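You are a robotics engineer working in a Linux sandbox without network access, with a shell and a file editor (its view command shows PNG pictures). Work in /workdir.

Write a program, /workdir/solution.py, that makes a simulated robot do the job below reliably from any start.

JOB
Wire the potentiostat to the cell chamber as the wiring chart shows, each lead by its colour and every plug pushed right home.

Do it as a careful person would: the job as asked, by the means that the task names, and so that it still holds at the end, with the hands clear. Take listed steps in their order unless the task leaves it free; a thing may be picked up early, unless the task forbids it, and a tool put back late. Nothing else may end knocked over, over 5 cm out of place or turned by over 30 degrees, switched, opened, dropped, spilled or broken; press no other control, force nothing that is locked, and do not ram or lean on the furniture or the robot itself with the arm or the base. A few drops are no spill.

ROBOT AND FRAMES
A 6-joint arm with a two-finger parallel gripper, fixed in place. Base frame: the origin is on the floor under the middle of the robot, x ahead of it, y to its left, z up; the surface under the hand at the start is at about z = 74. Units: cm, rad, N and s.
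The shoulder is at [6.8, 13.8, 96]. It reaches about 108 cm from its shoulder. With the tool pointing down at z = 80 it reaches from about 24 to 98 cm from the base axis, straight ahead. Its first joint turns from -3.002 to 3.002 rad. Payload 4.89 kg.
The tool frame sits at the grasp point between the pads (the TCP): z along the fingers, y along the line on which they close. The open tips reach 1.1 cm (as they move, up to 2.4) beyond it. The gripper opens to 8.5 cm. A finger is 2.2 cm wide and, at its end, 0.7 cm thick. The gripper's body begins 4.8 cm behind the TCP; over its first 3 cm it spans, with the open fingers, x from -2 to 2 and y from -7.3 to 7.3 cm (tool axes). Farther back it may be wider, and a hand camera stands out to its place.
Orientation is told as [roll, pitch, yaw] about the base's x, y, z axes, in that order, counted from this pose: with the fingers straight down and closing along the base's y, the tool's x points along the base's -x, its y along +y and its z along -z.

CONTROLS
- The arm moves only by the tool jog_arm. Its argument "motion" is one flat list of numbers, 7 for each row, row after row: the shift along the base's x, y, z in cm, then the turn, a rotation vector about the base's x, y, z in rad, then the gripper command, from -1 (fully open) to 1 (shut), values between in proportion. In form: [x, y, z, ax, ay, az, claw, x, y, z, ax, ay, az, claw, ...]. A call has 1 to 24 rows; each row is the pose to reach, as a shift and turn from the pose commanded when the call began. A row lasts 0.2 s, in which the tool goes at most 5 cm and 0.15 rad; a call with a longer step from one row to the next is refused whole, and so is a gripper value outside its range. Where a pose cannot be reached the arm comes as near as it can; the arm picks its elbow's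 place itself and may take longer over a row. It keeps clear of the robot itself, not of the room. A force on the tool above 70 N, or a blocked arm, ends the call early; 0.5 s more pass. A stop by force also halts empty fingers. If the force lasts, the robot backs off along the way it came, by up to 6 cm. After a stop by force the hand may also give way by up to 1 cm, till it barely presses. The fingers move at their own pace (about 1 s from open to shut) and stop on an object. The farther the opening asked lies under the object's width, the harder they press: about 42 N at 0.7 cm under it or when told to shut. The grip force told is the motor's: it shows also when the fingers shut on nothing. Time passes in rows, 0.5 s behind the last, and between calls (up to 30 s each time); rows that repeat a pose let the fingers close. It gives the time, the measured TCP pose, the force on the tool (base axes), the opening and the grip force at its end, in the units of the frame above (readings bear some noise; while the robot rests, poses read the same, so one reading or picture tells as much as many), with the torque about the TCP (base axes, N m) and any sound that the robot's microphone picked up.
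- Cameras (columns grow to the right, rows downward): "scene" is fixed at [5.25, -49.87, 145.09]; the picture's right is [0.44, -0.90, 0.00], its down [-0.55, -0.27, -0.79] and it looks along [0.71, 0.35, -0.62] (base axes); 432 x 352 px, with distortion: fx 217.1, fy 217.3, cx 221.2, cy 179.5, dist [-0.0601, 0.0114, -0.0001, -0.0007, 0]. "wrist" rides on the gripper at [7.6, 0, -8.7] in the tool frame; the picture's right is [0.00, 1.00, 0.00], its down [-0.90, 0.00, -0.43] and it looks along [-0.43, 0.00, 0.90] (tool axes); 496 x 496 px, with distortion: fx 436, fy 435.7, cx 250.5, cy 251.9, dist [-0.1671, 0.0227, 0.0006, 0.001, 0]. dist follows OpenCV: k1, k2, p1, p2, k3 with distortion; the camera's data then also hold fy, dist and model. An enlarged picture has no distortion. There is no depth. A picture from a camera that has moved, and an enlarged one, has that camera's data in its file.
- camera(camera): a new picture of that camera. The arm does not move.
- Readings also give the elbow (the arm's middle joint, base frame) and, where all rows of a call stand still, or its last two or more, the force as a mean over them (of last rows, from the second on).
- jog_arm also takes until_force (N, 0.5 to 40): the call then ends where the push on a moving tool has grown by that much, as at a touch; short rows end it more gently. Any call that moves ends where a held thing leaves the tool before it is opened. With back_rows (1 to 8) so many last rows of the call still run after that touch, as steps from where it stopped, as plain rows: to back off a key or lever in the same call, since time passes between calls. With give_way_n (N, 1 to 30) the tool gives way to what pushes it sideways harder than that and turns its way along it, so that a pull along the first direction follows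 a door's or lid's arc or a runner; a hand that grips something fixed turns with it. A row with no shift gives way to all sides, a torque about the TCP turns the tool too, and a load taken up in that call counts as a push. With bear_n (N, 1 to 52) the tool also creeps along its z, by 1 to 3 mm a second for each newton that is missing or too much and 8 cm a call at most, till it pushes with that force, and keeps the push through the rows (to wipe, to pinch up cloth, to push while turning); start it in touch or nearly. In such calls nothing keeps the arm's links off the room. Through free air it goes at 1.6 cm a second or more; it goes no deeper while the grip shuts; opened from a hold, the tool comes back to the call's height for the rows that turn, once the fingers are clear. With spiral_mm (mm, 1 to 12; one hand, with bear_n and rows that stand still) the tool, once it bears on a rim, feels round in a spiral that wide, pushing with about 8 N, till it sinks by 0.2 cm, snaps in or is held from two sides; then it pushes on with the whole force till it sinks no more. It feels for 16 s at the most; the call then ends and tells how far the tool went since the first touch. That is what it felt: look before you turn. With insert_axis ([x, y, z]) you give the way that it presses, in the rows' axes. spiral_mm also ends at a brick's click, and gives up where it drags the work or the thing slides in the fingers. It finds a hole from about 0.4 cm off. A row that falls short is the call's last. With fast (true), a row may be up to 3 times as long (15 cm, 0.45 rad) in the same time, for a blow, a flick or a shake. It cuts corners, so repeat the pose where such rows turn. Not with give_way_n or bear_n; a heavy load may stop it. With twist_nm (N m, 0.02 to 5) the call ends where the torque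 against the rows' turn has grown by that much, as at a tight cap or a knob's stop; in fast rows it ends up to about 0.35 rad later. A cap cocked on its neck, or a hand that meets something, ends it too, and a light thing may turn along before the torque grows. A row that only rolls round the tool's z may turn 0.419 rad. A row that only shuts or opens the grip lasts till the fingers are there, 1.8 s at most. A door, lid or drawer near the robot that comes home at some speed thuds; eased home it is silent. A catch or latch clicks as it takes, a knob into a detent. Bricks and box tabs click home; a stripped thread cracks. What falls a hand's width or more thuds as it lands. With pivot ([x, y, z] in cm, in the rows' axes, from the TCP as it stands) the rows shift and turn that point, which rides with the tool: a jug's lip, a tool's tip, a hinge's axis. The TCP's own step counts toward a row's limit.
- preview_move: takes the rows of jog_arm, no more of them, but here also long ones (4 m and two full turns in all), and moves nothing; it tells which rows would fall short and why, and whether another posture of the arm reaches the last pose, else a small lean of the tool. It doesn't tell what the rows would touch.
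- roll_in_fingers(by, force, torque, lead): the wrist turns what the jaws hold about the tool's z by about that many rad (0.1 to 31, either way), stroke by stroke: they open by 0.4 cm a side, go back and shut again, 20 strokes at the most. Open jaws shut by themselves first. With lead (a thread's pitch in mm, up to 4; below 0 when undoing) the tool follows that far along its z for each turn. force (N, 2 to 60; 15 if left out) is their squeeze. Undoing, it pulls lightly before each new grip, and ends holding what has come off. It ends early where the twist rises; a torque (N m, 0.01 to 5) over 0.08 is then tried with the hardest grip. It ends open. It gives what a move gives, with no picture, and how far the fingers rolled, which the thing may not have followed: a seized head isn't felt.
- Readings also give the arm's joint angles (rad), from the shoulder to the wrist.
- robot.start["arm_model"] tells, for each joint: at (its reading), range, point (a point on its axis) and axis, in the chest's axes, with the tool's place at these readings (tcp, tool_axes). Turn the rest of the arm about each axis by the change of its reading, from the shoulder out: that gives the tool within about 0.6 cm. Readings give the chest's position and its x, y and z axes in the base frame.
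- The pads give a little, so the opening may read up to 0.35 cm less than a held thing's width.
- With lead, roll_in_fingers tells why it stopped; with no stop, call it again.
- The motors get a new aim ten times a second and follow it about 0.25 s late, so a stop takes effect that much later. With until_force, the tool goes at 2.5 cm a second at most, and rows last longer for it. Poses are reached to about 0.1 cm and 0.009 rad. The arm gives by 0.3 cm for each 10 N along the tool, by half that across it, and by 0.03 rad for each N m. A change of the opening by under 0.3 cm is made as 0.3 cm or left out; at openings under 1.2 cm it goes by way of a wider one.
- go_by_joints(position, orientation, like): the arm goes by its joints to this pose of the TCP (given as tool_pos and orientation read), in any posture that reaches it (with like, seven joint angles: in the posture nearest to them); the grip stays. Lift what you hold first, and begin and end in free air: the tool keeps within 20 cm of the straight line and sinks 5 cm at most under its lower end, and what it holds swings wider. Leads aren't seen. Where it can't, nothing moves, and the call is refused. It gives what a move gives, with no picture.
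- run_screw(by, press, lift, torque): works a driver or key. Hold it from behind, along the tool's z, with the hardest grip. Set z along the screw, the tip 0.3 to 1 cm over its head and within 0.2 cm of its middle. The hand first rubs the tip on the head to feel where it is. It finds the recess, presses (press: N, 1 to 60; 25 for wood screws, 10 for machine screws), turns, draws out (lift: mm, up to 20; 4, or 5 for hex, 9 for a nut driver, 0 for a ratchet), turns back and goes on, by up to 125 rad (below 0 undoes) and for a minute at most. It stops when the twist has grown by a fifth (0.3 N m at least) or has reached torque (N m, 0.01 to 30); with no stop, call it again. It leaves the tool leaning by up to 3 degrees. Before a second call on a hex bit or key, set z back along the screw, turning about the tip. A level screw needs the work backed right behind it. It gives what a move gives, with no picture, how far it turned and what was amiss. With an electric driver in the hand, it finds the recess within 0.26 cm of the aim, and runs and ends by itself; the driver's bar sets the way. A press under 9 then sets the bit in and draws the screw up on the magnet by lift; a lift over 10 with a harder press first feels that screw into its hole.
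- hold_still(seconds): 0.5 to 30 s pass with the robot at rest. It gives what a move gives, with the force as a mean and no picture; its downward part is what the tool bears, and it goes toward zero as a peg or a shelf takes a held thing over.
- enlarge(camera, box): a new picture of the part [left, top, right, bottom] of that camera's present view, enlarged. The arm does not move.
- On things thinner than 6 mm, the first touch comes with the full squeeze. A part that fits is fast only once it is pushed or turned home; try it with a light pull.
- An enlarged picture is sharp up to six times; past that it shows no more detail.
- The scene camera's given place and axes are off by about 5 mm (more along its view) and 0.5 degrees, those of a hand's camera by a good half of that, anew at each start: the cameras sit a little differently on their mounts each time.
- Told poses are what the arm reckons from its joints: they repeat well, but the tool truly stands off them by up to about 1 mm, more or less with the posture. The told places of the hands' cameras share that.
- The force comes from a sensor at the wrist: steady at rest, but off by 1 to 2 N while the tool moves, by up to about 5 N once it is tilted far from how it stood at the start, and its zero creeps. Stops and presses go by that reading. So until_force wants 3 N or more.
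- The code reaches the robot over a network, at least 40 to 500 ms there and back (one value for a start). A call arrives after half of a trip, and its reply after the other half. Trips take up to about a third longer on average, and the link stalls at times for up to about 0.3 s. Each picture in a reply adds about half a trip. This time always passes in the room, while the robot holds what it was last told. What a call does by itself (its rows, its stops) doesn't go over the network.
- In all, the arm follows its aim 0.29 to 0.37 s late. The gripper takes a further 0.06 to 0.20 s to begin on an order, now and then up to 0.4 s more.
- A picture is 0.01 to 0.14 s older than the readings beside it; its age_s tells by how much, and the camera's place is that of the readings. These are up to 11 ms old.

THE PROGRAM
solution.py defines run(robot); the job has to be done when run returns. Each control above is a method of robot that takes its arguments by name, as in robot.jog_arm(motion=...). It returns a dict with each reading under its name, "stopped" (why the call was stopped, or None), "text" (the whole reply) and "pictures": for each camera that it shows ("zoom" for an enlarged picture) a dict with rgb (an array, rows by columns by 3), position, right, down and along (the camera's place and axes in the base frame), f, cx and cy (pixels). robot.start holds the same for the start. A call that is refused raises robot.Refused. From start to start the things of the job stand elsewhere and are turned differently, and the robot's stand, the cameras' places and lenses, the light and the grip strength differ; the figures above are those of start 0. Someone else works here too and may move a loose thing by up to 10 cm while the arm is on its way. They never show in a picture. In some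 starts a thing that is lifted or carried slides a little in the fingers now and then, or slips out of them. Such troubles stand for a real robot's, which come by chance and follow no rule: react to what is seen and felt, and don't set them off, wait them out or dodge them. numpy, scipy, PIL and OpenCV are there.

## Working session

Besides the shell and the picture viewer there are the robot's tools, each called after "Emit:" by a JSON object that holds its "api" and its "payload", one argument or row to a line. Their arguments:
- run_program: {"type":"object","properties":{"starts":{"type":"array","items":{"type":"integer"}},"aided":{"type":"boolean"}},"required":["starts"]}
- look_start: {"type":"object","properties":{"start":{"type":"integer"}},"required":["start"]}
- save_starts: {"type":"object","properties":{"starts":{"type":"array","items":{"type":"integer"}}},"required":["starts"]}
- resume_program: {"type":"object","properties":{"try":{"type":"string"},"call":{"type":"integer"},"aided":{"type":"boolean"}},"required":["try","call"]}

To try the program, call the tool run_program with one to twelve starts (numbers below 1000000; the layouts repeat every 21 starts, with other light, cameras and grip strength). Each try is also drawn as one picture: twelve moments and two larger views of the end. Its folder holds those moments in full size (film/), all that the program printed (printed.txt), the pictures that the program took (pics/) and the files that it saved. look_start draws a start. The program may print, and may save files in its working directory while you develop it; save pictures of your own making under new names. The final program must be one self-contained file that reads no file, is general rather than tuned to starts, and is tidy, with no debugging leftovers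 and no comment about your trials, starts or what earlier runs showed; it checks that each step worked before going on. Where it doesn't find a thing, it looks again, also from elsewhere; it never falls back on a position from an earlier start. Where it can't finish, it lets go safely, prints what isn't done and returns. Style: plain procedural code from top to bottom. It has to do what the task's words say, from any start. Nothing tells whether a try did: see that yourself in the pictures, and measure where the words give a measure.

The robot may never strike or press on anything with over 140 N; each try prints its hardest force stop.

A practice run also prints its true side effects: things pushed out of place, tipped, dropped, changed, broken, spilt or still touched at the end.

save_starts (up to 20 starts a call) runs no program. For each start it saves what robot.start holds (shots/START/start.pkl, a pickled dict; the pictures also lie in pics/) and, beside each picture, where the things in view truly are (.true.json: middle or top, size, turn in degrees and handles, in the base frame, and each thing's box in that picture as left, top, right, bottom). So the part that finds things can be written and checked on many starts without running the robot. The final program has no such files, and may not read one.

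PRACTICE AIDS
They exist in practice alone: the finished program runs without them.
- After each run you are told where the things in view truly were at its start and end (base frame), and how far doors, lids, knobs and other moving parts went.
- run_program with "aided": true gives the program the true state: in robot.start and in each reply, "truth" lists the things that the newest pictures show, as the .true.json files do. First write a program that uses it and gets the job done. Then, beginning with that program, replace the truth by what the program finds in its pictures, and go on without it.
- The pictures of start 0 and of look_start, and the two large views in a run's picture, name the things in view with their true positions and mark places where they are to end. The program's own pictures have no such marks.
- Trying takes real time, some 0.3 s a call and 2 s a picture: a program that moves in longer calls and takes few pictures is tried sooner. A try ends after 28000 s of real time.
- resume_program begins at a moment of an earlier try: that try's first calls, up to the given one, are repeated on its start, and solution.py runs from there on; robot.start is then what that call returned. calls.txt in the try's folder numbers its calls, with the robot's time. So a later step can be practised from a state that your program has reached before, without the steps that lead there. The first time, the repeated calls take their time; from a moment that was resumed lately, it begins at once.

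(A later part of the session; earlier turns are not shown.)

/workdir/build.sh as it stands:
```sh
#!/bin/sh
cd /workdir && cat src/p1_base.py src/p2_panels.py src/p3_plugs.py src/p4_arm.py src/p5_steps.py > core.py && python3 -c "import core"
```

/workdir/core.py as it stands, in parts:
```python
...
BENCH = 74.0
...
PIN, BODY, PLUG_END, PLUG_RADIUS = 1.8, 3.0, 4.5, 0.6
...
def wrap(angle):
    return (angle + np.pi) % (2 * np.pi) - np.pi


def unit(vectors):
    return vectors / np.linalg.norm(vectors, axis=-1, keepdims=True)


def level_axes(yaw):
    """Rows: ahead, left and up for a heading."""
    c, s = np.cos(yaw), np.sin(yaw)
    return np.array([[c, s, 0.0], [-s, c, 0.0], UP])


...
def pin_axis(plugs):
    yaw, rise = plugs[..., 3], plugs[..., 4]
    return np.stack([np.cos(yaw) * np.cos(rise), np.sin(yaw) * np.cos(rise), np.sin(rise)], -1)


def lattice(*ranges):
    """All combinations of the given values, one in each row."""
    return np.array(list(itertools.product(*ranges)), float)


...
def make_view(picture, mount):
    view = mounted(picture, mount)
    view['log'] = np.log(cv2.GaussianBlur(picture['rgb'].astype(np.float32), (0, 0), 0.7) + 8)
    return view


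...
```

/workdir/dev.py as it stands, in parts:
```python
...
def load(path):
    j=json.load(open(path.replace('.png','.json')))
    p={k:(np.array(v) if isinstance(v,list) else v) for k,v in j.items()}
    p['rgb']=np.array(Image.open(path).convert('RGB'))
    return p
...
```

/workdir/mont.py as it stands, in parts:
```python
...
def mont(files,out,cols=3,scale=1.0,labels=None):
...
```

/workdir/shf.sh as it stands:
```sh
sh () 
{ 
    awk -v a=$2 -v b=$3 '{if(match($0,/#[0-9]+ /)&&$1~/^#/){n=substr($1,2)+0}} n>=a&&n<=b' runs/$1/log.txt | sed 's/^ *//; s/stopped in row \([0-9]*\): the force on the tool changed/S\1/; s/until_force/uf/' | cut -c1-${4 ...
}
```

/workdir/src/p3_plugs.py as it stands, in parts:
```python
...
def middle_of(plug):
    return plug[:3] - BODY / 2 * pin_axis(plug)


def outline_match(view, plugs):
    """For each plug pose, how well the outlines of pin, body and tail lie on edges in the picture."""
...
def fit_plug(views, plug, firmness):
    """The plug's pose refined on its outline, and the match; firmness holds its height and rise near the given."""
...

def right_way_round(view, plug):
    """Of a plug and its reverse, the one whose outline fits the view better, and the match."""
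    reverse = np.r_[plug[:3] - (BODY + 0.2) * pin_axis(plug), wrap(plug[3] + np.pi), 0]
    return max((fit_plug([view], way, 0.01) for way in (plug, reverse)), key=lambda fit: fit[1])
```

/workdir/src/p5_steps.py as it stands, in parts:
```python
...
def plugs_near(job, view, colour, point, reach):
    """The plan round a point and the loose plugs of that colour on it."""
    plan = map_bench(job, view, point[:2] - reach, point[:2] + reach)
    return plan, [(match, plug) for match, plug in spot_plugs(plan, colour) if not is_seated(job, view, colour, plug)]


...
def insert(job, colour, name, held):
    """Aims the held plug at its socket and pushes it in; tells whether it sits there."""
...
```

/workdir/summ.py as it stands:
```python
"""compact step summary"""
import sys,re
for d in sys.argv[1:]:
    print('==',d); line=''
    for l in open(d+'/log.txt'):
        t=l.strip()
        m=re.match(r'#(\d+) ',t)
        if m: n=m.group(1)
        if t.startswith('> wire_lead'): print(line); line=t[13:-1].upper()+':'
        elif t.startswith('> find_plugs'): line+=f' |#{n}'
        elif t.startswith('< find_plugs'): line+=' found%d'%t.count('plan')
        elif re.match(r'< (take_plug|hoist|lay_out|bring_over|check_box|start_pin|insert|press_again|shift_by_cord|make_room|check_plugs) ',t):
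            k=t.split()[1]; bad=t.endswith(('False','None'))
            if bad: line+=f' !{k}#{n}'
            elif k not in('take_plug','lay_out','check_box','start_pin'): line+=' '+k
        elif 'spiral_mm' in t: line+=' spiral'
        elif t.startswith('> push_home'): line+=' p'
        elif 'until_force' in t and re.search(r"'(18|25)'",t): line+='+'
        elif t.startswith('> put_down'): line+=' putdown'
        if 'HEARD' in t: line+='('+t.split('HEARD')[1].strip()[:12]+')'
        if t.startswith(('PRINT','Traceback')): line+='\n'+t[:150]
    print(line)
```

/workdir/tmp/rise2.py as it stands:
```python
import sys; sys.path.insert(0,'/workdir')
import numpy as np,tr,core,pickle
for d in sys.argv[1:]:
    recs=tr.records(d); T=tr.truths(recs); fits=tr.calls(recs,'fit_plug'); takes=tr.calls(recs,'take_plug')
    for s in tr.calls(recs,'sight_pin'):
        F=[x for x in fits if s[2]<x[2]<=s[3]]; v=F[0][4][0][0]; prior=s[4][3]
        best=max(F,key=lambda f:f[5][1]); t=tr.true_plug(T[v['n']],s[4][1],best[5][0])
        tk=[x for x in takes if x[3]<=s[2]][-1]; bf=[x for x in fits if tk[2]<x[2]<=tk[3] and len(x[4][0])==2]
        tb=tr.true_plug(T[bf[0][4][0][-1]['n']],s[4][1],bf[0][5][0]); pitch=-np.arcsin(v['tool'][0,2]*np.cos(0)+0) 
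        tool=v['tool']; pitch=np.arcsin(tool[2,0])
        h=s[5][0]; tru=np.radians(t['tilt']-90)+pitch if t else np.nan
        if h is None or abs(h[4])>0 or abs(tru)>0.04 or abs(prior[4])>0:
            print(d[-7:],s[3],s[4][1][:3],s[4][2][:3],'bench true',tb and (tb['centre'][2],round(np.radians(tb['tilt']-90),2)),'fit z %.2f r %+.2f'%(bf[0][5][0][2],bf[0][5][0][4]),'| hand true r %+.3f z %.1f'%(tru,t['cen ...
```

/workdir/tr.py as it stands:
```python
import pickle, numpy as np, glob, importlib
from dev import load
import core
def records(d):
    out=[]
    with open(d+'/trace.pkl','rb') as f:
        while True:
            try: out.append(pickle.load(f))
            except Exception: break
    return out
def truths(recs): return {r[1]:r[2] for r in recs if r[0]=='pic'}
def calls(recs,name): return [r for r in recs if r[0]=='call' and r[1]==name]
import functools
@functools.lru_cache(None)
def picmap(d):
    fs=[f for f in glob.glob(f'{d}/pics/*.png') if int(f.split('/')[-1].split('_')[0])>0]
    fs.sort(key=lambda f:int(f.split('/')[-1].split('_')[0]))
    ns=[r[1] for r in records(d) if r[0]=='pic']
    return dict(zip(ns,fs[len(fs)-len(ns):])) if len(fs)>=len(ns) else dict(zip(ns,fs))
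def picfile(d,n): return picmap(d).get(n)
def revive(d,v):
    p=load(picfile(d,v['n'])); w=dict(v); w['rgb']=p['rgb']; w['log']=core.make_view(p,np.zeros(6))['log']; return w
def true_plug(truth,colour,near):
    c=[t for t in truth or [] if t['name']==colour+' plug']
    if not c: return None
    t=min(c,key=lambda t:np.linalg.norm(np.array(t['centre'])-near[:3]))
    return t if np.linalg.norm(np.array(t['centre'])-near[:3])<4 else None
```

```bash
cd /workdir && python3 summ.py runs/013_start*; . ./shf.sh; sh 013_start5 188 203 200; python3 tmp/rise2.py runs/013_start*
```

```text
== runs/013_start10
 make_room
YELLOW: |#20 found2 hoist p+(snap) insert |#54 found1 bring_over p+(snap) insert
RED: |#79 found2 hoist p+(snap) insert |#115 found1 bring_over spiral spiral spiral !start_pin#161 !insert#161 putdown |#167 found1 bring_over spiral p+(snap) insert
WHITE: |#195 found2 hoist spiral p+(snap) insert |#230 found1 bring_over p+(snap) insert
BLUE: |#255 found2 hoist p+(snap) insert |#293 found1 bring_over p+(snap) insert
GREEN: |#318 found2 hoist spiral p+(snap) insert |#353 found1 bring_over p+(snap) insert check_plugs check_plugs
PRINT Done: all ten plugs are home.
== runs/013_start18
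 make_room
YELLOW: |#28 found2 hoist p+(snap) insert |#60 found1 bring_over p+(snap) insert
RED: |#85 found2 hoist p+(snap) insert |#119 found1 bring_over spiral spiral spiral !start_pin#161 !insert#161 putdown |#167 found1 bring_over p+(snap) insert
WHITE: |#192 found2 hoist p+(snap) insert |#227 found1 bring_over spiral p+(snap) insert
BLUE: |#253 found2 hoist p+(snap) insert |#286 found1 bring_over p+(snap) insert
GREEN: |#311 found2 hoist p+(snap) insert |#346 found1 bring_over p+(snap) insert check_plugs check_plugs
PRINT Done: all ten plugs are home.
== runs/013_start5
 make_room
YELLOW: |#20 found2 hoist p+(snap) insert |#54 found1 bring_over p+ p+ press_again insert
RED: |#98 found2 hoist p+(snap) insert |#132 found1 bring_over p+(snap) insert
WHITE: |#157 found2 hoist p+(snap) insert |#192 found1 !take_plug#199 putdown |#200 found1 putdown shift_by_cord |#218 found1 !take_plug#225 putdown |#226 found1 putdown shift_by_cord |#239 found1 putdown shift_by_cord |#252 found1 !take_plug#259 putdown
BLUE: |#260 found2 hoist p+(snap) insert |#296 found1 bring_over p+(snap) insert
GREEN: |#321 found2 hoist p+ p+ press_again insert |#374 found1 bring_over p+(snap) insert p+(snap) press_again p+(snap) press_again !check_plugs#420 check_plugs
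YELLOW:
RED:
WHITE: |#423 found1 !take_plug#430 putdown |#431 found1 putdown shift_by_cord |#443 found1 putdown shift_by_cord |#461 found1 bring_over p+(snap) insert
BLUE:
GREEN: check_plugs check_plugs
PRINT Done: all ten plugs are home.
== runs/013_start8
 make_room
YELLOW: |#20 found2 hoist p+(snap) insert |#52 found1 bring_over spiral p+(snap) insert
RED: |#78 found2 hoist !insert#105 putdown |#111 found2 hoist p+(snap) insert |#149 found1 !bring_over#161 putdown |#165 found1 bring_over spiral p+(snap) insert
WHITE: |#205 found2 hoist p+(snap) insert |#238 found1 bring_over spiral p+(snap) insert
BLUE: |#266 found2 hoist p+(snap) insert |#298 found1 bring_over p+(snap) insert
GREEN: |#323 found2 hoist p+(snap) insert |#358 found1 bring_over p+(snap) insert check_plugs check_plugs
PRINT Done: all ten plugs are home.
#188 t415 24 {'uf': '9'} [64.21, 20.05, 79.08] [0.003, 0.063, 0.134] F[-1.6, -0.8, -1.3] w1.24 STOP S20 by as much as was asked; the commanded pose now lies on the r
< push [[0.991, 0.137, 0.0], 2.500, 9] = None
< start_pin  = [2.035, -0.073, -1.944, 0.0, 0.06]
> push_home [[2.035, -0.073, -1.944, 0.0, 0.06], [66.593, 20.341, 77.0], 0.138]
#189 t416 1  [64.19, 20.07, 79.06] [-0.004, 0.054, 0.135] F[-1.1, -0.5, -0.2] w1.24
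#190 t419 12 {'uf': '18'} [64.79, 20.15, 79.08] [-0.005, 0.065, 0.133] F[-15.9, -4.2, 3.4] w1.24 HEARD snap
< push [[0.991, 0.137, 0.0], 1.101, 18] = None
< push_home  = -0.091
< insert  = True
#191 t421 1  [64.78, 20.15, 79.08] [-0.005, 0.063, 0.134] F[-0.1, -0.5, -0.5] w2.52
#192 t422 2  [65.27, 20.25, 86.5] [-0.005, 0.052, 0.135] F[0.2, -0.6, -0.9] w2.52
> find_plugs [white, 1]
#193 t425 10  [40.84, -9.77, 106.54] [0.009, 0.096, 0.002] F[-0.1, -0.3, -0.4] w8.52
#194 camera wrist 
< plugs_near [view#194, white, [48.987, -9.848, 74.6], 28] = [plan, [[1.000, [51.988, -10.282, 74.6, -2.573, 0.0]], [0.790, [57.258, -5.993, 74.6, -0.933, 0.0]]]]
#195 enlarge wrist [184, 222, 318, 356]
> plugs_in_close_view [view#195, white, [53.252, -9.475, 74.6]]
< plugs_near [view#195, white, [53.252, -9.475, 74.6], 6] = [plan, [[1.000, [51.81, -10.486, 74.6, -2.573, 0.0]], [0.555, [57.167, -6.21, 74.6, -1.053, 0.0]]]]
< fit_plug [[view#195], [51.81, -10.486, 74.6, -2.573, 0.0], 0.010] = [[51.893, -10.29, 74.681, -2.558, -0.005], 0.675]
< fit_plug [[view#195], [54.507, -8.763, 74.6, 0.568, 0.0], 0.010] = [[54.743, -8.412, 74.645, 0.553, 0.0], 0.453]
< right_way_round [view#195, [51.81, -10.486, 74.6, -2.573, 0.0]] = [[51.893, -10.29, 74.681, -2.558, -0.005], 0.675]
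< plugs_in_close_view  = [plan, [[51.893, -10.29, 74.681, -2.558, -0.005]]]
< find_plugs  = [[[51.893, -10.29, 74.681, -2.558, -0.005], plan]]
< best_plug [[[[51.893, -10.29, 74.681, -2.558, -0.005], plan]], []] = [51.893, -10.29, 74.681, -2.558, -0.005]
> take_plug [white, [51.893, -10.29, 74.681, -2.558, -0.005]]
#196 t430 19  [56.31, -13.4, 87.56] [-0.003, 0.004, -2.558] F[0.4, -0.6, 0.3] w2.48
#197 enlarge wrist [56, 113, 259, 316]
#198 t431 2  [53.57, -9.19, 86.48] [-0.002, 0.004, -2.557] F[0.2, -1.0, -0.2] w2.48
#199 enlarge wrist [143, 114, 360, 331]
> plugs_in_close_view [view#199, white, [53.145, -9.464, 74.688]]
< plugs_near [view#199, white, [53.145, -9.464, 74.688], 6] = [plan, [[0.865, [51.209, -10.861, 74.6, -2.313, 0.0]]]]
< fit_plug [[view#199], [51.209, -10.861, 74.6, -2.313, 0.0], 0.010] = [[51.431, -10.697, 74.6, -2.308, 0.0], 0.367]
< fit_plug [[view#199], [53.373, -8.503, 74.6, 0.828, 0.0], 0.010] = [[53.506, -8.38, 74.6, 0.868, 0.0], 0.366]
< right_way_round [view#199, [51.209, -10.861, 74.6, -2.313, 0.0]] = [[51.431, -10.697, 74.6, -2.308, 0.0], 0.367]
< plugs_in_close_view  = [plan, []]
< take_plug  = None
> put_down [white]
#200 t433 1  [53.58, -9.22, 86.49] [-0.005, 0.004, -2.557] F[0.5, -1.2, -0.5] w2.48
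< put_down  = None
> find_plugs [white, 1]
#201 t437 19  [45.4, -9.04, 105.98] [0.002, 0.097, 0.0] F[0.2, -0.7, -0.8] w8.52
#202 camera wrist 
< plugs_near [view#202, white, [53.57, -9.19, 74.0], 28] = [plan, [[1.000, [51.921, -10.324, 74.6, -2.543, 0.0]], [0.772, [56.967, -6.029, 74.6, -0.953, 0.0]], [0.612, [47.341, 3.103, 74.6, 2.44, 0.0]
#203 enlarge wrist [175, 178, 316, 319]
> plugs_in_close_view [view#203, white, [53.161, -9.48, 74.6]]
< plugs_near [view#203, white, [53.161, -9.48, 74.6], 6] = [plan, [[1.000, [51.862, -10.414, 74.6, -2.513, 0.0]]]]
< fit_plug [[view#203], [51.862, -10.414, 74.6, -2.513, 0.0], 0.010] = [[51.833, -10.332, 74.671, -2.538, 0.0], 0.721]
< fit_plug [[view#203], [54.45, -8.533, 74.6, 0.628, 0.0], 0.010] = [[54.765, -8.288, 74.623, 0.633, 0.0], 0.484]
< right_way_round [view#203, [51.862, -10.414, 74.6, -2.513, 0.0]] = [[51.833, -10.332, 74.671, -2.538, 0.0], 0.721]
< plugs_in_close_view  = [plan, [[51.833, -10.332, 74.671, -2.538, 0.0]]]
< find_plugs  = [[[51.833, -10.332, 74.671, -2.538, 0.0], plan]]
< best_plug [[[[51.833, -10.332, 74.671, -2.538, 0.0], plan]], [[51.893, -10.29, 74.681, -2.558, -0.005]]] = None
> shift_by_cord [white]
start10 146 red pot bench true (74.8, np.float64(-0.26)) fit z 75.69 r +0.17 | hand true r +0.103 z 76.7 raw r +0.160 z 77.09 m 0.65 used 0.198
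start10 187 red pot bench true (75.0, np.float64(-0.3)) fit z 74.69 r -0.30 | hand true r -0.306 z 77.0 raw r -0.280 z 77.10 m 0.69 used -0.302
start10 222 whi pot bench true (74.6, np.float64(0.0)) fit z 74.62 r -0.03 | hand true r +0.045 z 77.2 raw r +0.080 z 77.16 m 0.73 used 0.112
start10 248 whi cha bench true (74.7, np.float64(-0.05)) fit z 74.52 r -0.07 | hand true r -0.036 z 77.2 raw r -0.040 z 77.13 m 0.72 used -0.044
start10 282 blu cha bench true (74.6, np.float64(0.0)) fit z 74.58 r -0.02 | hand true r +0.033 z 77.1 raw r +0.060 z 77.01 m 0.76 used 0.086
start10 345 gre pot bench true (74.6, np.float64(0.0)) fit z 74.82 r -0.05 | hand true r +0.080 z 77.1 raw r +0.080 z 77.11 m 0.76 used 0.112
start18 146 red pot bench true (76.1, np.float64(0.66)) fit z 76.58 r +0.69 | hand true r +0.652 z 76.0 raw r +0.320 z 75.52 m 0.84 used 0.358
start18 245 whi cha bench true (75.0, np.float64(-0.37)) fit z 74.68 r -0.36 | hand true r -0.354 z 77.3 raw r -0.320 z 77.18 m 0.56 used -0.342
_start5 72 yel pot bench true (74.6, np.float64(0.0)) fit z 74.58 r -0.02 | hand true r +0.015 z 77.1 raw r +0.040 z 76.99 m 0.89 used 0.06
_start5 185 whi pot bench true (74.6, np.float64(0.0)) fit z 74.55 r -0.01 | hand true r +0.032 z 77.1 raw r +0.040 z 77.16 m 0.71 used 0.06
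_start5 348 gre pot bench true (74.6, np.float64(0.0)) fit z 74.56 r -0.03 | hand true r +0.015 z 77.1 raw r +0.040 z 76.98 m 0.72 used 0.06
_start8 70 yel pot bench true (74.6, np.float64(0.0)) fit z 74.57 r -0.01 | hand true r +0.033 z 76.9 raw r +0.040 z 77.03 m 0.85 used 0.06
_start8 195 red cha bench true (75.0, np.float64(-0.35)) fit z 74.64 r -0.37 | hand true r -0.272 z 77.1 raw r -0.280 z 77.31 m 0.83 used -0.302
_start8 256 whi cha bench true (74.8, np.float64(-0.19)) fit z 74.61 r -0.19 | hand true r -0.195 z 77.0 raw r -0.195 z 77.15 m 0.65 used -0.217
_start8 291 blu cha bench true (74.6, np.float64(0.0)) fit z 74.56 r -0.02 | hand true r -0.040 z 76.9 raw r -0.040 z 76.92 m 0.72 used -0.044
_start8 316 blu pot bench true (74.6, np.float64(0.0)) fit z 74.61 r -0.02 | hand true r +0.049 z 77.1 raw r +0.040 z 77.07 m 0.73 used 0.06
_start8 351 gre pot bench true (74.6, np.float64(0.0)) fit z 74.65 r -0.03 | hand true r +0.045 z 77.1 raw r +0.040 z 77.09 m 0.69 used 0.06
```

```bash
cd /workdir && python3 -c "
import tr,mont
d='runs/013_start5'
mont.mont([tr.picfile(d,n) for n in (195,197,199)],'tmp/a.png',3,1.0)
recs=tr.records(d);T=tr.truths(recs)
print([t for t in T[199] if 'white' in t['name']])
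"
```

```text
[{'name': 'white lead', 'centre': [53.1, 9.6, 75.8], 'corners': [[58.6, 22.9, 75.4], [48.0, 2.7, 75.3], [54.6, -8.0, 76.8], [62.4, 19.9, 77.1]], 'top_z': 77.4}, {'name': 'white plug', 'centre': [65.8, 20.3, 77.0], 'size': [1.2, 1.2, 5.2], 'yaw': 98.0, 'tilt': 89, 'foot_top_z': [76.4, 77.7]}, {'name': 'white plug', 'centre': [52.3, -9.9, 75.3], 'size': [1.2, 1.2, 5.2], 'yaw': 126.0, 'tilt': 64, 'foot_top_z': [73.5, 77.1]}]
```

View /workdir/tmp/a.png

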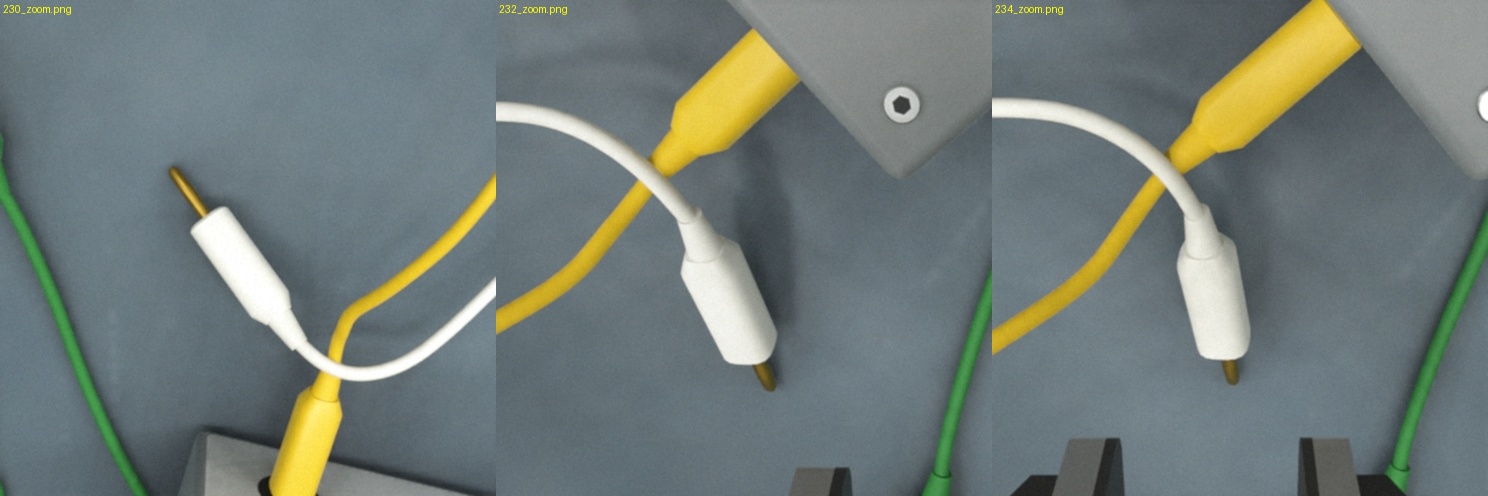

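```bash
cd /workdir && cat dev.py | head -40; cat > tmp/mkset.py <<'EOF'
import sys; sys.path.insert(0,'/workdir')
import numpy as np,tr,core,pickle,glob,os
from dev import load
out=[]
for d in sorted(glob.glob('runs/0*')):
    if not os.path.exists(d+'/trace.pkl'): continue
    recs=tr.records(d); T=tr.truths(recs); pics=[r[1] for r in recs if r[0]=='pic']
    for c in tr.calls(recs,'plugs_in_close_view'):
        job,view,colour,point=c[4]
        tk=[x for x in tr.calls(recs,'take_plug') if x[2]<c[2]<=x[3]]
        if not T.get(view['n']): continue
        prev=pics[pics.index(view['n'])-1]
        out.append(dict(d=d,job=job,view=view,colour=colour,point=point,hover=bool(tk),aside=prev,truth=T[view['n']],res=c[5][1],prior=tk[0][4][2] if tk else None))
    print(d,len(out))
pickle.dump(out,open('tmp/set.pkl','wb'))
EOF
python3 tmp/mkset.py
```

```text
import json, numpy as np, cv2, glob, pickle
from PIL import Image
def load(path):
    j=json.load(open(path.replace('.png','.json')))
    p={k:(np.array(v) if isinstance(v,list) else v) for k,v in j.items()}
    p['rgb']=np.array(Image.open(path).convert('RGB'))
    return p
def axes(p): return np.array([p['right'],p['down'],p['along']])
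def ray(p,uv):
    uv=np.array(uv,float).reshape(-1,2)
    K=np.array([[p['f'],0,p['cx']],[0,p.get('fy',p['f']),p['cy']],[0,0,1]])
    n=cv2.undistortPoints(uv.reshape(-1,1,2),K,np.array(p.get('dist',np.zeros(5)),float)).reshape(-1,2)
    return np.c_[n,np.ones(len(n))]@axes(p)
def onplane(p,uv,o,n):
    d=ray(p,uv); t=((np.array(o)-p['position'])@n)/(d@n)
    return p['position']+d*t[:,None]
def project(p,P):
    q=(np.asarray(P,float)-p['position'])@axes(p).T
    z=np.maximum(q[...,2],1e-3); x=q[...,0]/z; y=q[...,1]/z
    bad=(q[...,2]<1)
    if 'dist' in p:
        k1,k2,p1,p2,k3=p['dist']; r=x*x+y*y; bad|=r>1.2
        g=1+r*(k1+r*(k2+r*k3))
        x,y=x*g+2*p1*x*y+p2*(r+2*x*x),y*g+p1*(r+2*y*y)+2*p2*x*y
    uv=np.stack([p['f']*x+p['cx'],p.get('fy',p['f'])*y+p['cy']],-1); uv[bad]=-1e3
    return uv
def ortho(p,xs,ys,z):
    X,Y=np.meshgrid(xs,ys,indexing='ij'); uv=project(p,np.stack([X,Y,np.full_like(X,z)],-1)).astype(np.float32)
    return cv2.remap(p['rgb'],uv[...,0],uv[...,1],cv2.INTER_LINEAR),uv
def survey(s):
    d=sorted(glob.glob(f'runs/00[67]_start{s}'))[-1]
    return pickle.load(open(d+'/data.pkl','rb'))
runs/010_start0 0
runs/010_start14 0
runs/010_start3 0
runs/010_start6 0
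runs/011_start1 29
runs/011_start12 59
runs/011_start5 118
runs/011_start6 138
runs/012_start17 138
runs/012_start5 138
runs/013_start10 162
runs/013_start18 187
runs/013_start5 220
runs/013_start8 249
```

```bash
cd /workdir && python3 - <<'EOF'
import re
s=open('src/p3_plugs.py').read()
i=s.index('def right_way_round')
s=s[:i]+'''def right_way_round(view, plug):
    """Of a plug and its reverse, the one whose outline fits the view better, and the match."""
    reverse = np.r_[plug[:3] - (BODY + 0.2) * pin_axis(plug), wrap(plug[3] + np.pi), 0]
    return max((fit_plug([view], way, 0.01) for way in (plug, reverse)), key=lambda fit: fit[1])


def locate_plug(views, plug):
    """The pose and match of a plug spotted in the last view, which may lie either way round, raised or tilted."""
    ray = unit(middle_of(plug) - views[-1]['at'])
    way, tilt, nearer, along = lattice((1, -1), np.arange(-1, 1.01, 0.1), np.arange(0, 3, 0.4),
                                       np.arange(-1.2, 1.25, 0.15)).T[..., None]
    axis = unit(way * pin_axis(plug) + tilt * ray)
    fronts = middle_of(plug) - nearer * ray + (along + BODY / 2) * axis
    plugs = np.c_[fronts, np.arctan2(axis[:, 1], axis[:, 0]), np.arcsin(axis[:, 2])]
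    plugs = plugs[fronts[:, 2] + np.minimum(PIN * axis[:, 2] + 0.4, -BODY * axis[:, 2]) > BENCH + 0.2]
    matches = sum(outline_match(view, plugs) for view in views)
    return max((fit_plug(views, guess, 0.0005) for guess in plugs[np.argsort(-matches)[:5]]), key=lambda fit: fit[1])
'''
open('src/p3_plugs.py','w').write(s)
EOF
./build.sh; cat > tmp/evloc.py <<'EOF'
import sys,time; sys.path.insert(0,'/workdir')
import numpy as np,tr,core,pickle
from dev import load
S=pickle.load(open('tmp/set.pkl','rb'))
def err(p,t):
    ax=core.pin_axis(p); c=p[:3]-0.8*ax; e=core.level_axes(p[3])@(c-np.array(t['centre']))
    dy=(p[3]-np.radians(t['yaw']-90)+np.pi/2)%np.pi-np.pi/2
    return np.r_[e,dy,p[4]-np.radians(t['tilt']-90)]
E=[]
for s in S:
    if not s['hover']: continue
    v=tr.revive(s['d'],s['view']); a=core.make_view(load(tr.picfile(s['d'],s['aside'])),s['job']['mount'])
    job=s['job']; plan,sp=core.plugs_near(job,v,s['colour'],s['point'],6)
    o=''
    for m,p in sp:
        t0=time.time(); q,sc=core.locate_plug([a,v],p); dt=time.time()-t0
        t=tr.true_plug(s['truth'],s['colour'],q)
        e=err(q,t) if t else None
        if t and sc>0.5:E.append(e)
        if e is None or sc<0.66 or np.abs(e[:3]).max()>0.25 or np.abs(e[3:]).max()>0.06 or abs(q[4])>0.1 or m<0.8:
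            print(s['d'][5:],v['n'],s['colour'],'m %.2f sc %.2f'%(m,sc),'z %.2f r %+.2f'%(q[2],q[4]),'err',None if e is None else np.round(e,2),'old',len(s['res']),'%.1fs'%dt)
    if not sp: print(s['d'],v['n'],'none')
E=np.array(E);print(len(E),np.round(np.median(E,0),3),np.round(E.std(0),3))
EOF
python3 tmp/evloc.py
```

```text
011_start1 47 yellow m 1.00 sc 0.88 z 74.44 r -0.14 err [ 0.09 -0.13 -0.15 -0.   -0.02] old 1 0.8s
011_start1 67 yellow m 1.00 sc 0.87 z 74.66 r -0.09 err [ 0.08 -0.14  0.03 -0.06 -0.04] old 1 0.8s
011_start1 100 yellow m 1.00 sc 0.88 z 74.59 r -0.15 err [ 0.02 -0.12  0.01 -0.   -0.03] old 1 0.7s
011_start12 214 blue m 0.97 sc 0.65 z 74.62 r -0.02 err [ 0.1   0.    0.04 -0.   -0.02] old 2 0.9s
011_start5 48 yellow m 0.75 sc 0.61 z 74.91 r +0.32 err [-3.54 -1.17  0.06 -1.15  0.32] old 2 1.1s
011_start5 108 yellow m 1.00 sc 0.88 z 74.82 r +0.04 err [ 0.07  0.02 -0.02  1.55 -0.03] old 1 0.8s
011_start5 235 white m 0.81 sc 0.64 z 74.87 r -0.05 err [-0.02  0.    0.31  0.01 -0.05] old 2 0.8s
011_start5 264 white m 0.89 sc 0.66 z 74.60 r -0.05 err [ 0.14  0.03  0.05  0.04 -0.02] old 2 0.9s
011_start5 276 white m 0.89 sc 0.70 z 74.73 r -0.09 err [ 0.   -0.01  0.1   0.08 -0.02] old 2 0.7s
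011_start5 288 white m 0.87 sc 0.66 z 74.59 r -0.06 err [ 0.05 -0.02 -0.06  0.04 -0.01] old 2 0.7s
011_start5 399 green m 1.00 sc 0.70 z 74.55 r -0.16 err [ 0.13  0.04 -0.02  0.   -0.02] old 1 0.6s
011_start5 419 green m 1.00 sc 0.70 z 74.56 r -0.20 err [ 0.07  0.03 -0.08  0.01 -0.01] old 1 0.8s
011_start5 439 green m 1.00 sc 0.71 z 74.56 r -0.23 err [ 0.1   0.03 -0.06 -0.   -0.02] old 1 0.7s
011_start5 459 green m 0.68 sc 0.54 z 75.98 r -0.17 err [-0.35  0.18  0.72  0.2  -0.48] old 0 0.7s
011_start5 470 green m 1.00 sc 0.71 z 74.61 r -0.26 err [ 0.04  0.04  0.02 -0.01 -0.02] old 1 0.7s
011_start5 492 green m 1.00 sc 0.69 z 74.60 r -0.12 err [ 0.09 -0.02  0.    0.11 -0.02] old 1 0.9s
013_start10 122 red m 1.00 sc 0.87 z 74.66 r -0.27 err [-0.07  0.16  0.07 -0.31 -0.  ] old 1 0.6s
013_start10 127 red m 1.00 sc 0.87 z 74.67 r -0.22 err [ 0.02  0.04  0.04 -0.31  0.04] old 1 0.8s
013_start10 132 red m 1.00 sc 0.87 z 74.74 r -0.27 err [-0.1   0.17  0.15 -0.31 -0.01] old 1 0.7s
013_start10 175 red m 0.82 sc 0.83 z 74.67 r -0.31 err [ 0.07 -0.   -0.08 -0.84 -0.01] old 1 0.7s
013_start10 326 green m 1.00 sc 0.69 z 74.82 r -0.05 err [ 0.    0.    0.26  0.   -0.05] old 2 0.7s
013_start10 326 green m 0.97 sc 0.58 z 74.79 r -0.05 err [-0.06  0.02  0.23  0.01 -0.05] old 2 0.7s
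013_start18 126 red m 0.87 sc 0.80 z 76.44 r +0.64 err [-0.03  0.05 -0.14 -1.57 -0.03] old 1 0.8s
013_start18 131 red m 1.00 sc 0.89 z 76.48 r +0.68 err [ 0.09  0.06 -0.13  1.56  0.02] old 1 0.9s
013_start18 135 red m 1.00 sc 0.90 z 76.58 r +0.68 err [ 0.02  0.09 -0.02  1.56  0.02] old 1 0.8s
013_start18 234 white m 0.99 sc 0.71 z 74.71 r -0.36 err [ 0.   -0.07 -0.01 -0.01  0.01] old 1 0.8s
013_start18 293 blue m 0.96 sc 0.78 z 74.46 r -0.02 err [ 0.13  0.06 -0.22  0.07 -0.01] old 1 0.8s
013_start5 164 white m 0.82 sc 0.65 z 74.66 r -0.05 err [ 0.07  0.02  0.1   0.01 -0.05] old 2 0.8s
013_start5 199 white m 0.86 sc 0.61 z 75.00 r -0.46 err [ 0.08  0.05  0.06  0.09 -0.01] old 0 0.7s
013_start5 225 white m 0.75 sc 0.42 z 78.42 r +0.64 err [ 1.69 -0.33  2.05  0.36  1.41] old 0 0.9s
013_start5 259 white m 0.77 sc 0.50 z 75.24 r -0.67 err [ 0.1   0.06  0.03  0.1  -0.01] old 0 0.8s
013_start5 430 white m 0.86 sc 0.58 z 75.05 r -0.53 err [ 0.08  0.01  0.05  0.1  -0.  ] old 0 0.8s
013_start8 156 red m 1.00 sc 0.86 z 74.63 r -0.28 err [-0.05 -0.01  0.04  0.04 -0.01] old 1 0.7s
013_start8 173 red m 1.00 sc 0.86 z 74.68 r -0.37 err [-0.   -0.   -0.04 -0.01 -0.02] old 1 1.1s
013_start8 178 red m 1.00 sc 0.87 z 74.72 r -0.36 err [-0.05  0.06 -0.01 -0.02 -0.01] old 1 0.7s
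013_start8 183 red m 1.00 sc 0.86 z 74.65 r -0.36 err [-0.02  0.03 -0.07 -0.01 -0.01] old 1 1.1s
013_start8 245 white m 1.00 sc 0.75 z 74.63 r -0.20 err [-0.02 -0.04 -0.01  0.01 -0.01] old 1 0.6s
013_start8 305 blue m 1.00 sc 0.77 z 74.61 r -0.02 err [ 0.09  0.05  0.02 -0.11 -0.02] old 1 0.9s
158 [ 0.067  0.007 -0.001 -0.003 -0.025] [0.295 0.108 0.106 0.278 0.047]
```

```bash
cd /workdir && . ./shf.sh; sh 013_start8 84 110 190 | grep -v "fit_plug\|right_way\|plugs_near"; sh 013_start8 156 166 190 | grep -v "fit_plug\|right_way\|plugs_near"; python3 -c "
import tr,mont
d='runs/013_start8'
ns=sorted(tr.picmap(d)); print(ns[-6:])
mont.mont([tr.picfile(d,n) for n in ns[-4:]]+[tr.picfile(d,n) for n in ns if 149<n<152],'tmp/a.png',3,1.0)"
```

```text
#84 enlarge wrist [54, 113, 257, 316]
#85 t202 2  [57.11, 22.14, 86.43] [0.0, -0.002, -2.829] F[-0.2, -0.2, -1.0] w2.52
#86 enlarge wrist [142, 113, 359, 329]
> plugs_in_close_view [view#86, red, [56.681, 21.973, 74.554]]
< plugs_in_close_view  = [plan, [[55.144, 21.431, 74.623, -2.833, 0.0], [53.869, 25.664, 74.531, -2.848, 0.0]]]
#87 t204 1  [57.08, 22.05, 85.08] [-0.004, 0.002, -2.838] F[-0.2, 0.6, -0.4] w2.52
#88 t209 17 {'uf': '8'} [56.98, 22.07, 76.81] [0.005, 0.002, -2.838] F[0.0, 0.6, -0.9] w2.52
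#89 t210 1  [56.97, 22.07, 76.8] [0.005, 0.002, -2.838] F[0.1, 0.9, -0.6] w1.24
< take_plug  = [1.942, 0.0, -2.257, 0.0, 0.0]
> hoist []
#90 t212 1 {'uf': '8'} [56.98, 22.09, 78.77] [0.005, 0.0, -2.838] F[0.6, 0.4, -2.5] w1.24
#91 t220 9 {'uf': '8'} [45.0, 22.08, 90.48] [0.005, 0.002, -2.812] F[1.2, -0.1, -1.5] w1.24
#92 t229 20 {'uf': '8'} [45.07, 22.08, 109.66] [0.006, 0.0, -2.803] F[1.6, 0.3, -2.6] w1.24 STOP S11 by as much as was asked; the commanded pose now lies on the r
#93 t237 9 {'uf': '22'} [60.83, 26.48, 109.63] [0.005, 0.004, -2.798] F[-0.3, 0.6, -1.5] w1.24
#94 t248 13 {'uf': '22'} [60.97, 26.59, 134.05] [0.005, 0.004, -2.789] F[0.2, 0.5, -1.2] w1.24
#95 t255 9 {'uf': '22'} [44.95, 22.01, 133.95] [0.005, 0.003, -2.807] F[-0.3, 0.5, -1.5] w1.24
< hoist  = True
> lay_out [red, chamber]
#96 t260 20  [50.16, 32.33, 134.03] [-0.002, -0.005, -0.08] F[-0.3, 0.0, -1.6] w1.24
> clear_spot [red, [44.693, 32.742]]
#97 camera wrist 
< clear_spot  = [43.997, 30.742]
#98 t263 2  [49.56, 30.35, 133.92] [0.0, 0.005, -0.08] F[0.6, 0.0, -1.3] w1.24
#99 t265 5  [49.39, 30.29, 125.06] [-0.003, -0.004, -0.08] F[0.6, 0.3, -0.8] w1.24
#100 t269 16  [50.18, 1.45, 112.35] [0.002, 0.0, -0.08] F[0.3, 0.5, -1.4] w1.24
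#101 t272 12  [50.15, 1.49, 88.71] [0.0, -0.002, -0.08] F[0.7, 0.4, -0.5] w1.24
< lay_out  = True
> insert [red, chamber, [1.942, 0.0, -2.257, 0.0, 0.0]]
#102 t275 5 {'uf': '10'} [50.12, 1.52, 88.72] [0.0, -0.697, -0.08] F[0.5, -0.5, -1.5] w1.24
> check_box [chamber]
#103 camera wrist 
< follow_box [view#103, array(1330,), [59.178, -6.435, -0.079], 0.900] = [[59.216, -6.423, -0.079], 0.781]
< check_box  = True
#104 t278 5  [52.78, 1.29, 85.22] [-0.002, -0.002, -0.073] F[0.0, 0.3, -0.8] w1.24
#105 t281 13 {'uf': '6'} [54.15, 1.16, 79.69] [0.002, -0.005, -0.08] F[-1.3, -0.2, 3.0] w1.24 STOP S13 by as much as was asked; the commanded pose now lies on the r
< insert  = False
> put_down [red]
#106 t290 10 {'uf': '8'} [47.72, 1.24, 97.89] [-0.002, 0.0, -0.08] F[0.1, 0.3, -0.8] w1.24
> clear_spot [red, [44.712, 1.160]]
#107 camera wrist 
< clear_spot  = [40.997, 7.96]
#108 t299 9 {'uf': '8'} [41.04, 7.98, 84.07] [-0.002, 0.0, -0.08] F[0.0, 0.1, -0.4] w1.24
#109 t302 8 {'uf': '5'} [41.02, 7.88, 79.68] [0.002, -0.005, -0.08] F[-1.3, -0.1, 3.3] w1.24 STOP S7 by as much as was asked; the commanded pose now lies on the ro
#110 t304 1  [40.99, 7.87, 79.68] [0.002, -0.003, -0.08] F[0.7, 0.1, -0.9] w2.52
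#156 enlarge wrist [142, 115, 358, 331]
> plugs_in_close_view [view#156, red, [48.802, -12.793, 74.577]]
< plugs_in_close_view  = [plan, [[49.952, -13.816, 74.45, -0.528, -0.005]]]
#157 t415 1  [48.53, -12.93, 85.02] [0.0, 0.0, -0.55] F[0.4, 0.7, -1.1] w2.45
#158 t420 16 {'uf': '8'} [48.45, -12.84, 77.14] [0.0, 0.0, -0.55] F[0.3, 0.3, -1.4] w2.45
#159 t422 1  [48.46, -12.84, 77.17] [0.0, 0.0, -0.55] F[1.4, -0.3, -0.6] w1.24
< take_plug  = [1.943, 0.0, -2.616, 0.0, -0.275]
> bring_over [red, chamber]
#160 t424 1 {'uf': '8'} [48.34, -12.84, 79.14] [-0.002, 0.002, -0.55] F[-0.4, 0.7, -2.1] w1.24
#161 t426 4 {'uf': '8'} [48.69, -12.89, 81.54] [0.0, 0.0, -0.55] F[5.4, 0.6, -4.6] w1.24 STOP S2 by as much as was asked; the commanded pose now lies on the ro
< bring_over  = False
> put_down [red]
#162 t428 9 {'uf': '8'} [48.5, -12.75, 82.93] [0.0, 0.002, -0.548] F[3.5, 0.8, -5.1] w1.24 STOP S2 by as much as was asked; the commanded pose now lies on the ro
#163 t431 6 {'uf': '5'} [48.35, -12.9, 77.12] [0.0, 0.0, -0.55] F[0.3, 0.1, -0.8] w1.24
#164 t433 1  [48.33, -12.9, 77.17] [0.0, 0.0, -0.55] F[-1.0, -0.1, -1.1] w2.48
#165 t435 3  [48.33, -12.82, 86.43] [0.0, -0.005, -0.55] F[0.5, 0.7, -1.7] w2.52
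< put_down  = None
> find_plugs [red, 1]
#166 t437 5  [40.64, -12.92, 106.02] [-0.002, 0.1, 0.002] F[0.4, 1.0, -1.4] w8.51
[373, 376, 385, 386, 388, 389]
```

View /workdir/tmp/a.png

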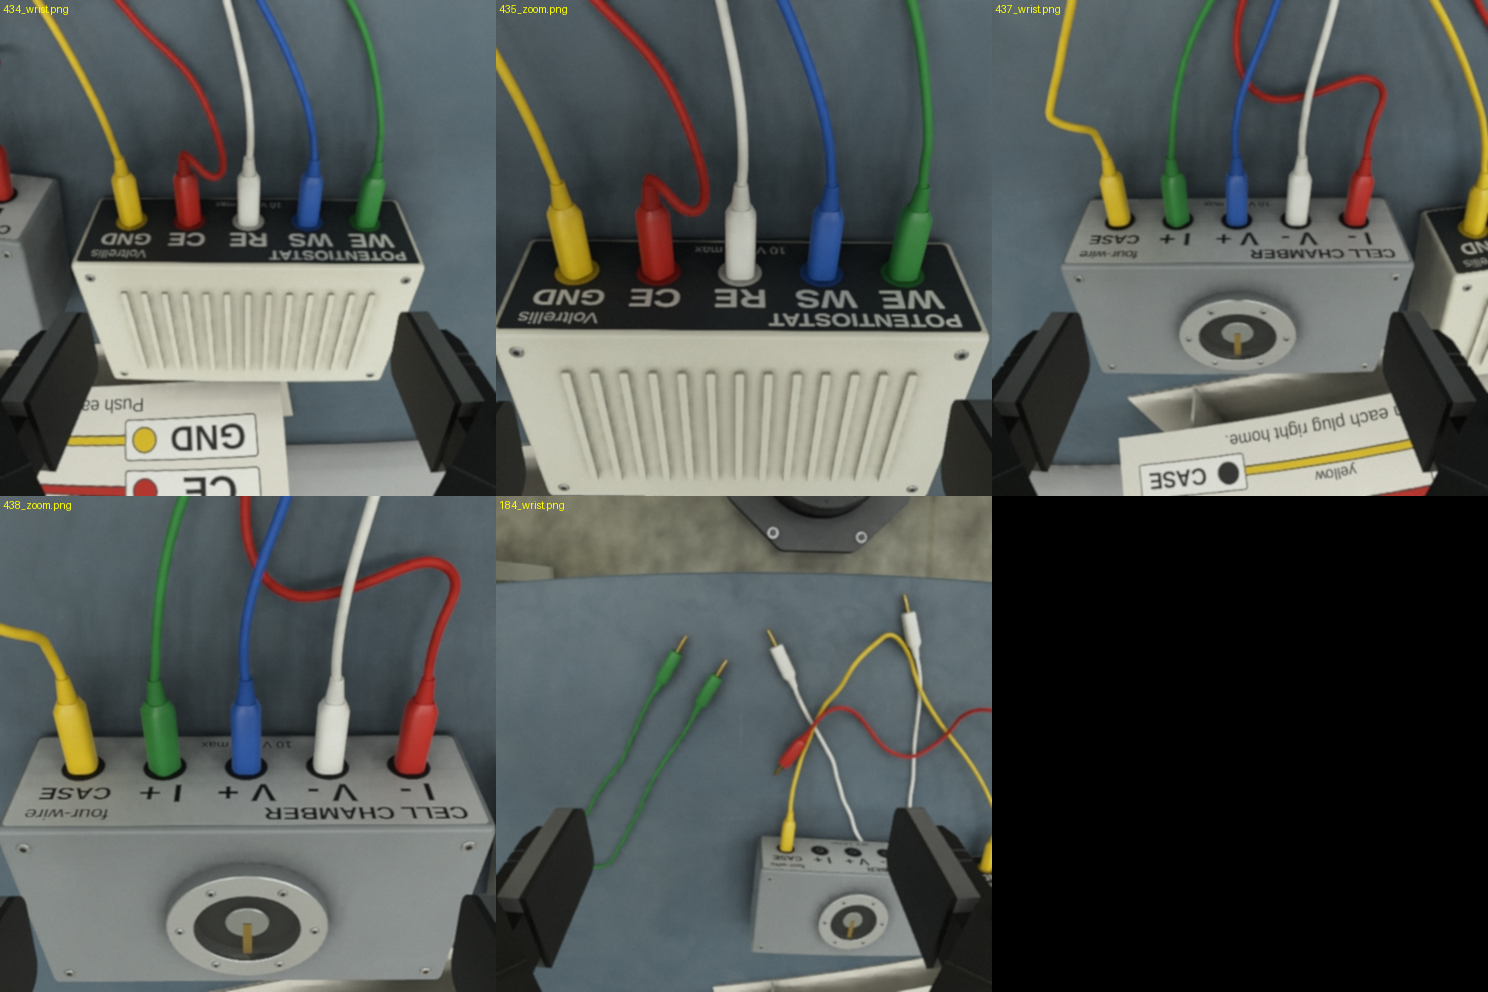

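```bash
cd /workdir && . ./shf.sh; sh 013_start5 204 217 150 | grep -v "fit_plug\|right_way\|plugs_near"; sh 013_start5 230 251 150 | grep -v "fit_plug\|right_way\|plugs_near"; python3 -c "
import tr,mont
d='runs/013_start5'
ns=sorted(tr.picmap(d))
mont.mont([tr.picfile(d,n) for n in ns if 203<n<220][:6],'tmp/a.png',3,1.0)"
```

```text
#204 t439 2  [53.52, -9.49, 108.08] [0.002, 0.101, -0.003] F[-0.6, -1.3, -0.7] w8.52
#205 camera wrist 
#206 t441 5  [57.77, -3.08, 88.35] [-0.002, 0.101, 0.004] F[-0.2, -0.3, 0.1] w8.52
#207 camera wrist 
#208 t443 7  [54.38, -3.29, 86.44] [0.003, -0.003, -0.902] F[0.2, -0.4, -0.2] w2.44
#209 t448 20 {'uf': '6'} [54.33, -3.29, 76.92] [0.003, -0.003, -0.899] F[1.0, -0.6, 0.1] w2.44
#210 t449 2 {'uf': '6'} [54.39, -3.3, 76.41] [0.003, -0.003, -0.899] F[0.4, -0.3, 0.2] w2.44
#211 t451 1  [54.38, -3.3, 76.41] [0.004, -0.004, -0.907] F[0.0, -0.6, 0.1] w0.24
#212 t454 8 {'uf': '8'} [54.35, -3.25, 84.38] [0.004, -0.004, -0.907] F[0.2, -0.4, -1.1] w0.24
> put_down [white]
#213 t461 7 {'uf': '8'} [52.94, -3.31, 98.07] [-0.004, 0.0, -0.909] F[0.6, -0.4, -1.4] w0.24
> clear_spot [white, [49.874, -3.250]]
#214 camera wrist 
< clear_spot  = [49.787, -1.65]
#215 t467 8 {'uf': '8'} [49.82, -1.58, 83.95] [-0.004, 0.0, -0.908] F[0.7, -0.7, 0.1] w0.24
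#216 t471 7 {'uf': '5'} [49.79, -1.63, 77.02] [0.003, -0.004, -0.899] F[0.3, -0.5, 0.0] w0.24
#217 t472 1  [49.79, -1.64, 77.03] [0.007, 0.005, -0.899] F[0.5, -0.6, -0.1] w2.52
#230 t490 2  [51.29, -7.65, 108.11] [-0.002, 0.105, 0.002] F[0.1, -0.2, -1.1] w8.52
#231 camera wrist 
#232 t492 5  [53.78, -1.83, 88.3] [0.004, 0.096, 0.002] F[0.1, -0.8, -0.6] w8.52
#233 camera wrist 
#234 t494 7  [50.54, -2.26, 86.53] [-0.002, -0.003, -0.902] F[0.8, -0.6, -0.4] w2.52
#235 t499 20 {'uf': '6'} [50.49, -2.22, 77.0] [-0.003, -0.002, -0.902] F[0.3, -0.5, 0.0] w2.52
#236 t500 2 {'uf': '6'} [50.51, -2.31, 76.5] [-0.002, -0.003, -0.902] F[0.2, -0.2, -0.1] w2.52
#237 t501 1  [50.51, -2.31, 76.5] [-0.002, -0.003, -0.902] F[-0.1, -0.5, 0.0] w0.0
> put_down [white]
#238 t503 1  [50.59, -2.28, 76.5] [-0.002, -0.003, -0.902] F[-0.1, -0.4, -0.3] w2.48
#239 t504 3  [50.48, -2.22, 86.49] [-0.002, -0.003, -0.902] F[-0.1, -0.2, -0.8] w2.48
< put_down  = None
< shift_by_cord  = True
> find_plugs [white, 1]
#240 t506 7  [42.36, -2.32, 105.93] [0.003, 0.098, 0.002] F[0.1, -0.4, -1.0] w8.52
#241 camera wrist 
#242 enlarge wrist [118, 184, 257, 323]
> plugs_in_close_view [view#242, white, [50.598, -8.527, 74.6]]
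< plugs_in_close_view  = [plan, [[49.622, -9.227, 74.6, -2.458, 0.0]]]
< find_plugs  = [[[49.622, -9.227, 74.6, -2.458, 0.0], plan]]
< best_plug [[[[49.622, -9.227, 74.6, -2.458, 0.0], plan]], [[51.893, -10.29, 74.681, -2.558, -0.005], [49.884, -8.902, 74.6, -2.388, 0.0]]] = None
> shift_by_cord [white]
#243 t508 3  [51.25, -8.23, 108.16] [0.002, 0.103, 0.0] F[-0.4, -0.9, -0.7] w8.52
#244 camera wrist 
#245 t510 5  [54.41, -2.11, 88.31] [-0.005, 0.101, -0.002] F[-0.1, -0.6, -0.8] w8.52
#246 camera wrist 
#247 t513 7  [50.87, -2.67, 86.51] [0.004, 0.0, -0.906] F[0.7, -0.2, -0.4] w2.52
#248 t517 20 {'uf': '6'} [50.89, -2.66, 76.91] [0.002, 0.0, -0.902] F[0.5, -0.6, -0.2] w2.52
#249 t518 1 {'uf': '6'} [50.89, -2.67, 76.48] [0.002, 0.002, -0.902] F[0.4, -0.2, 0.2] w2.52
#250 t520 1  [50.9, -2.68, 76.49] [0.002, 0.0, -0.902] F[0.3, -0.3, 0.1] w0.0
> put_down [white]
#251 t521 1  [50.9, -2.67, 76.49] [0.002, 0.0, -0.902] F[0.6, 0.1, 0.0] w2.52
```

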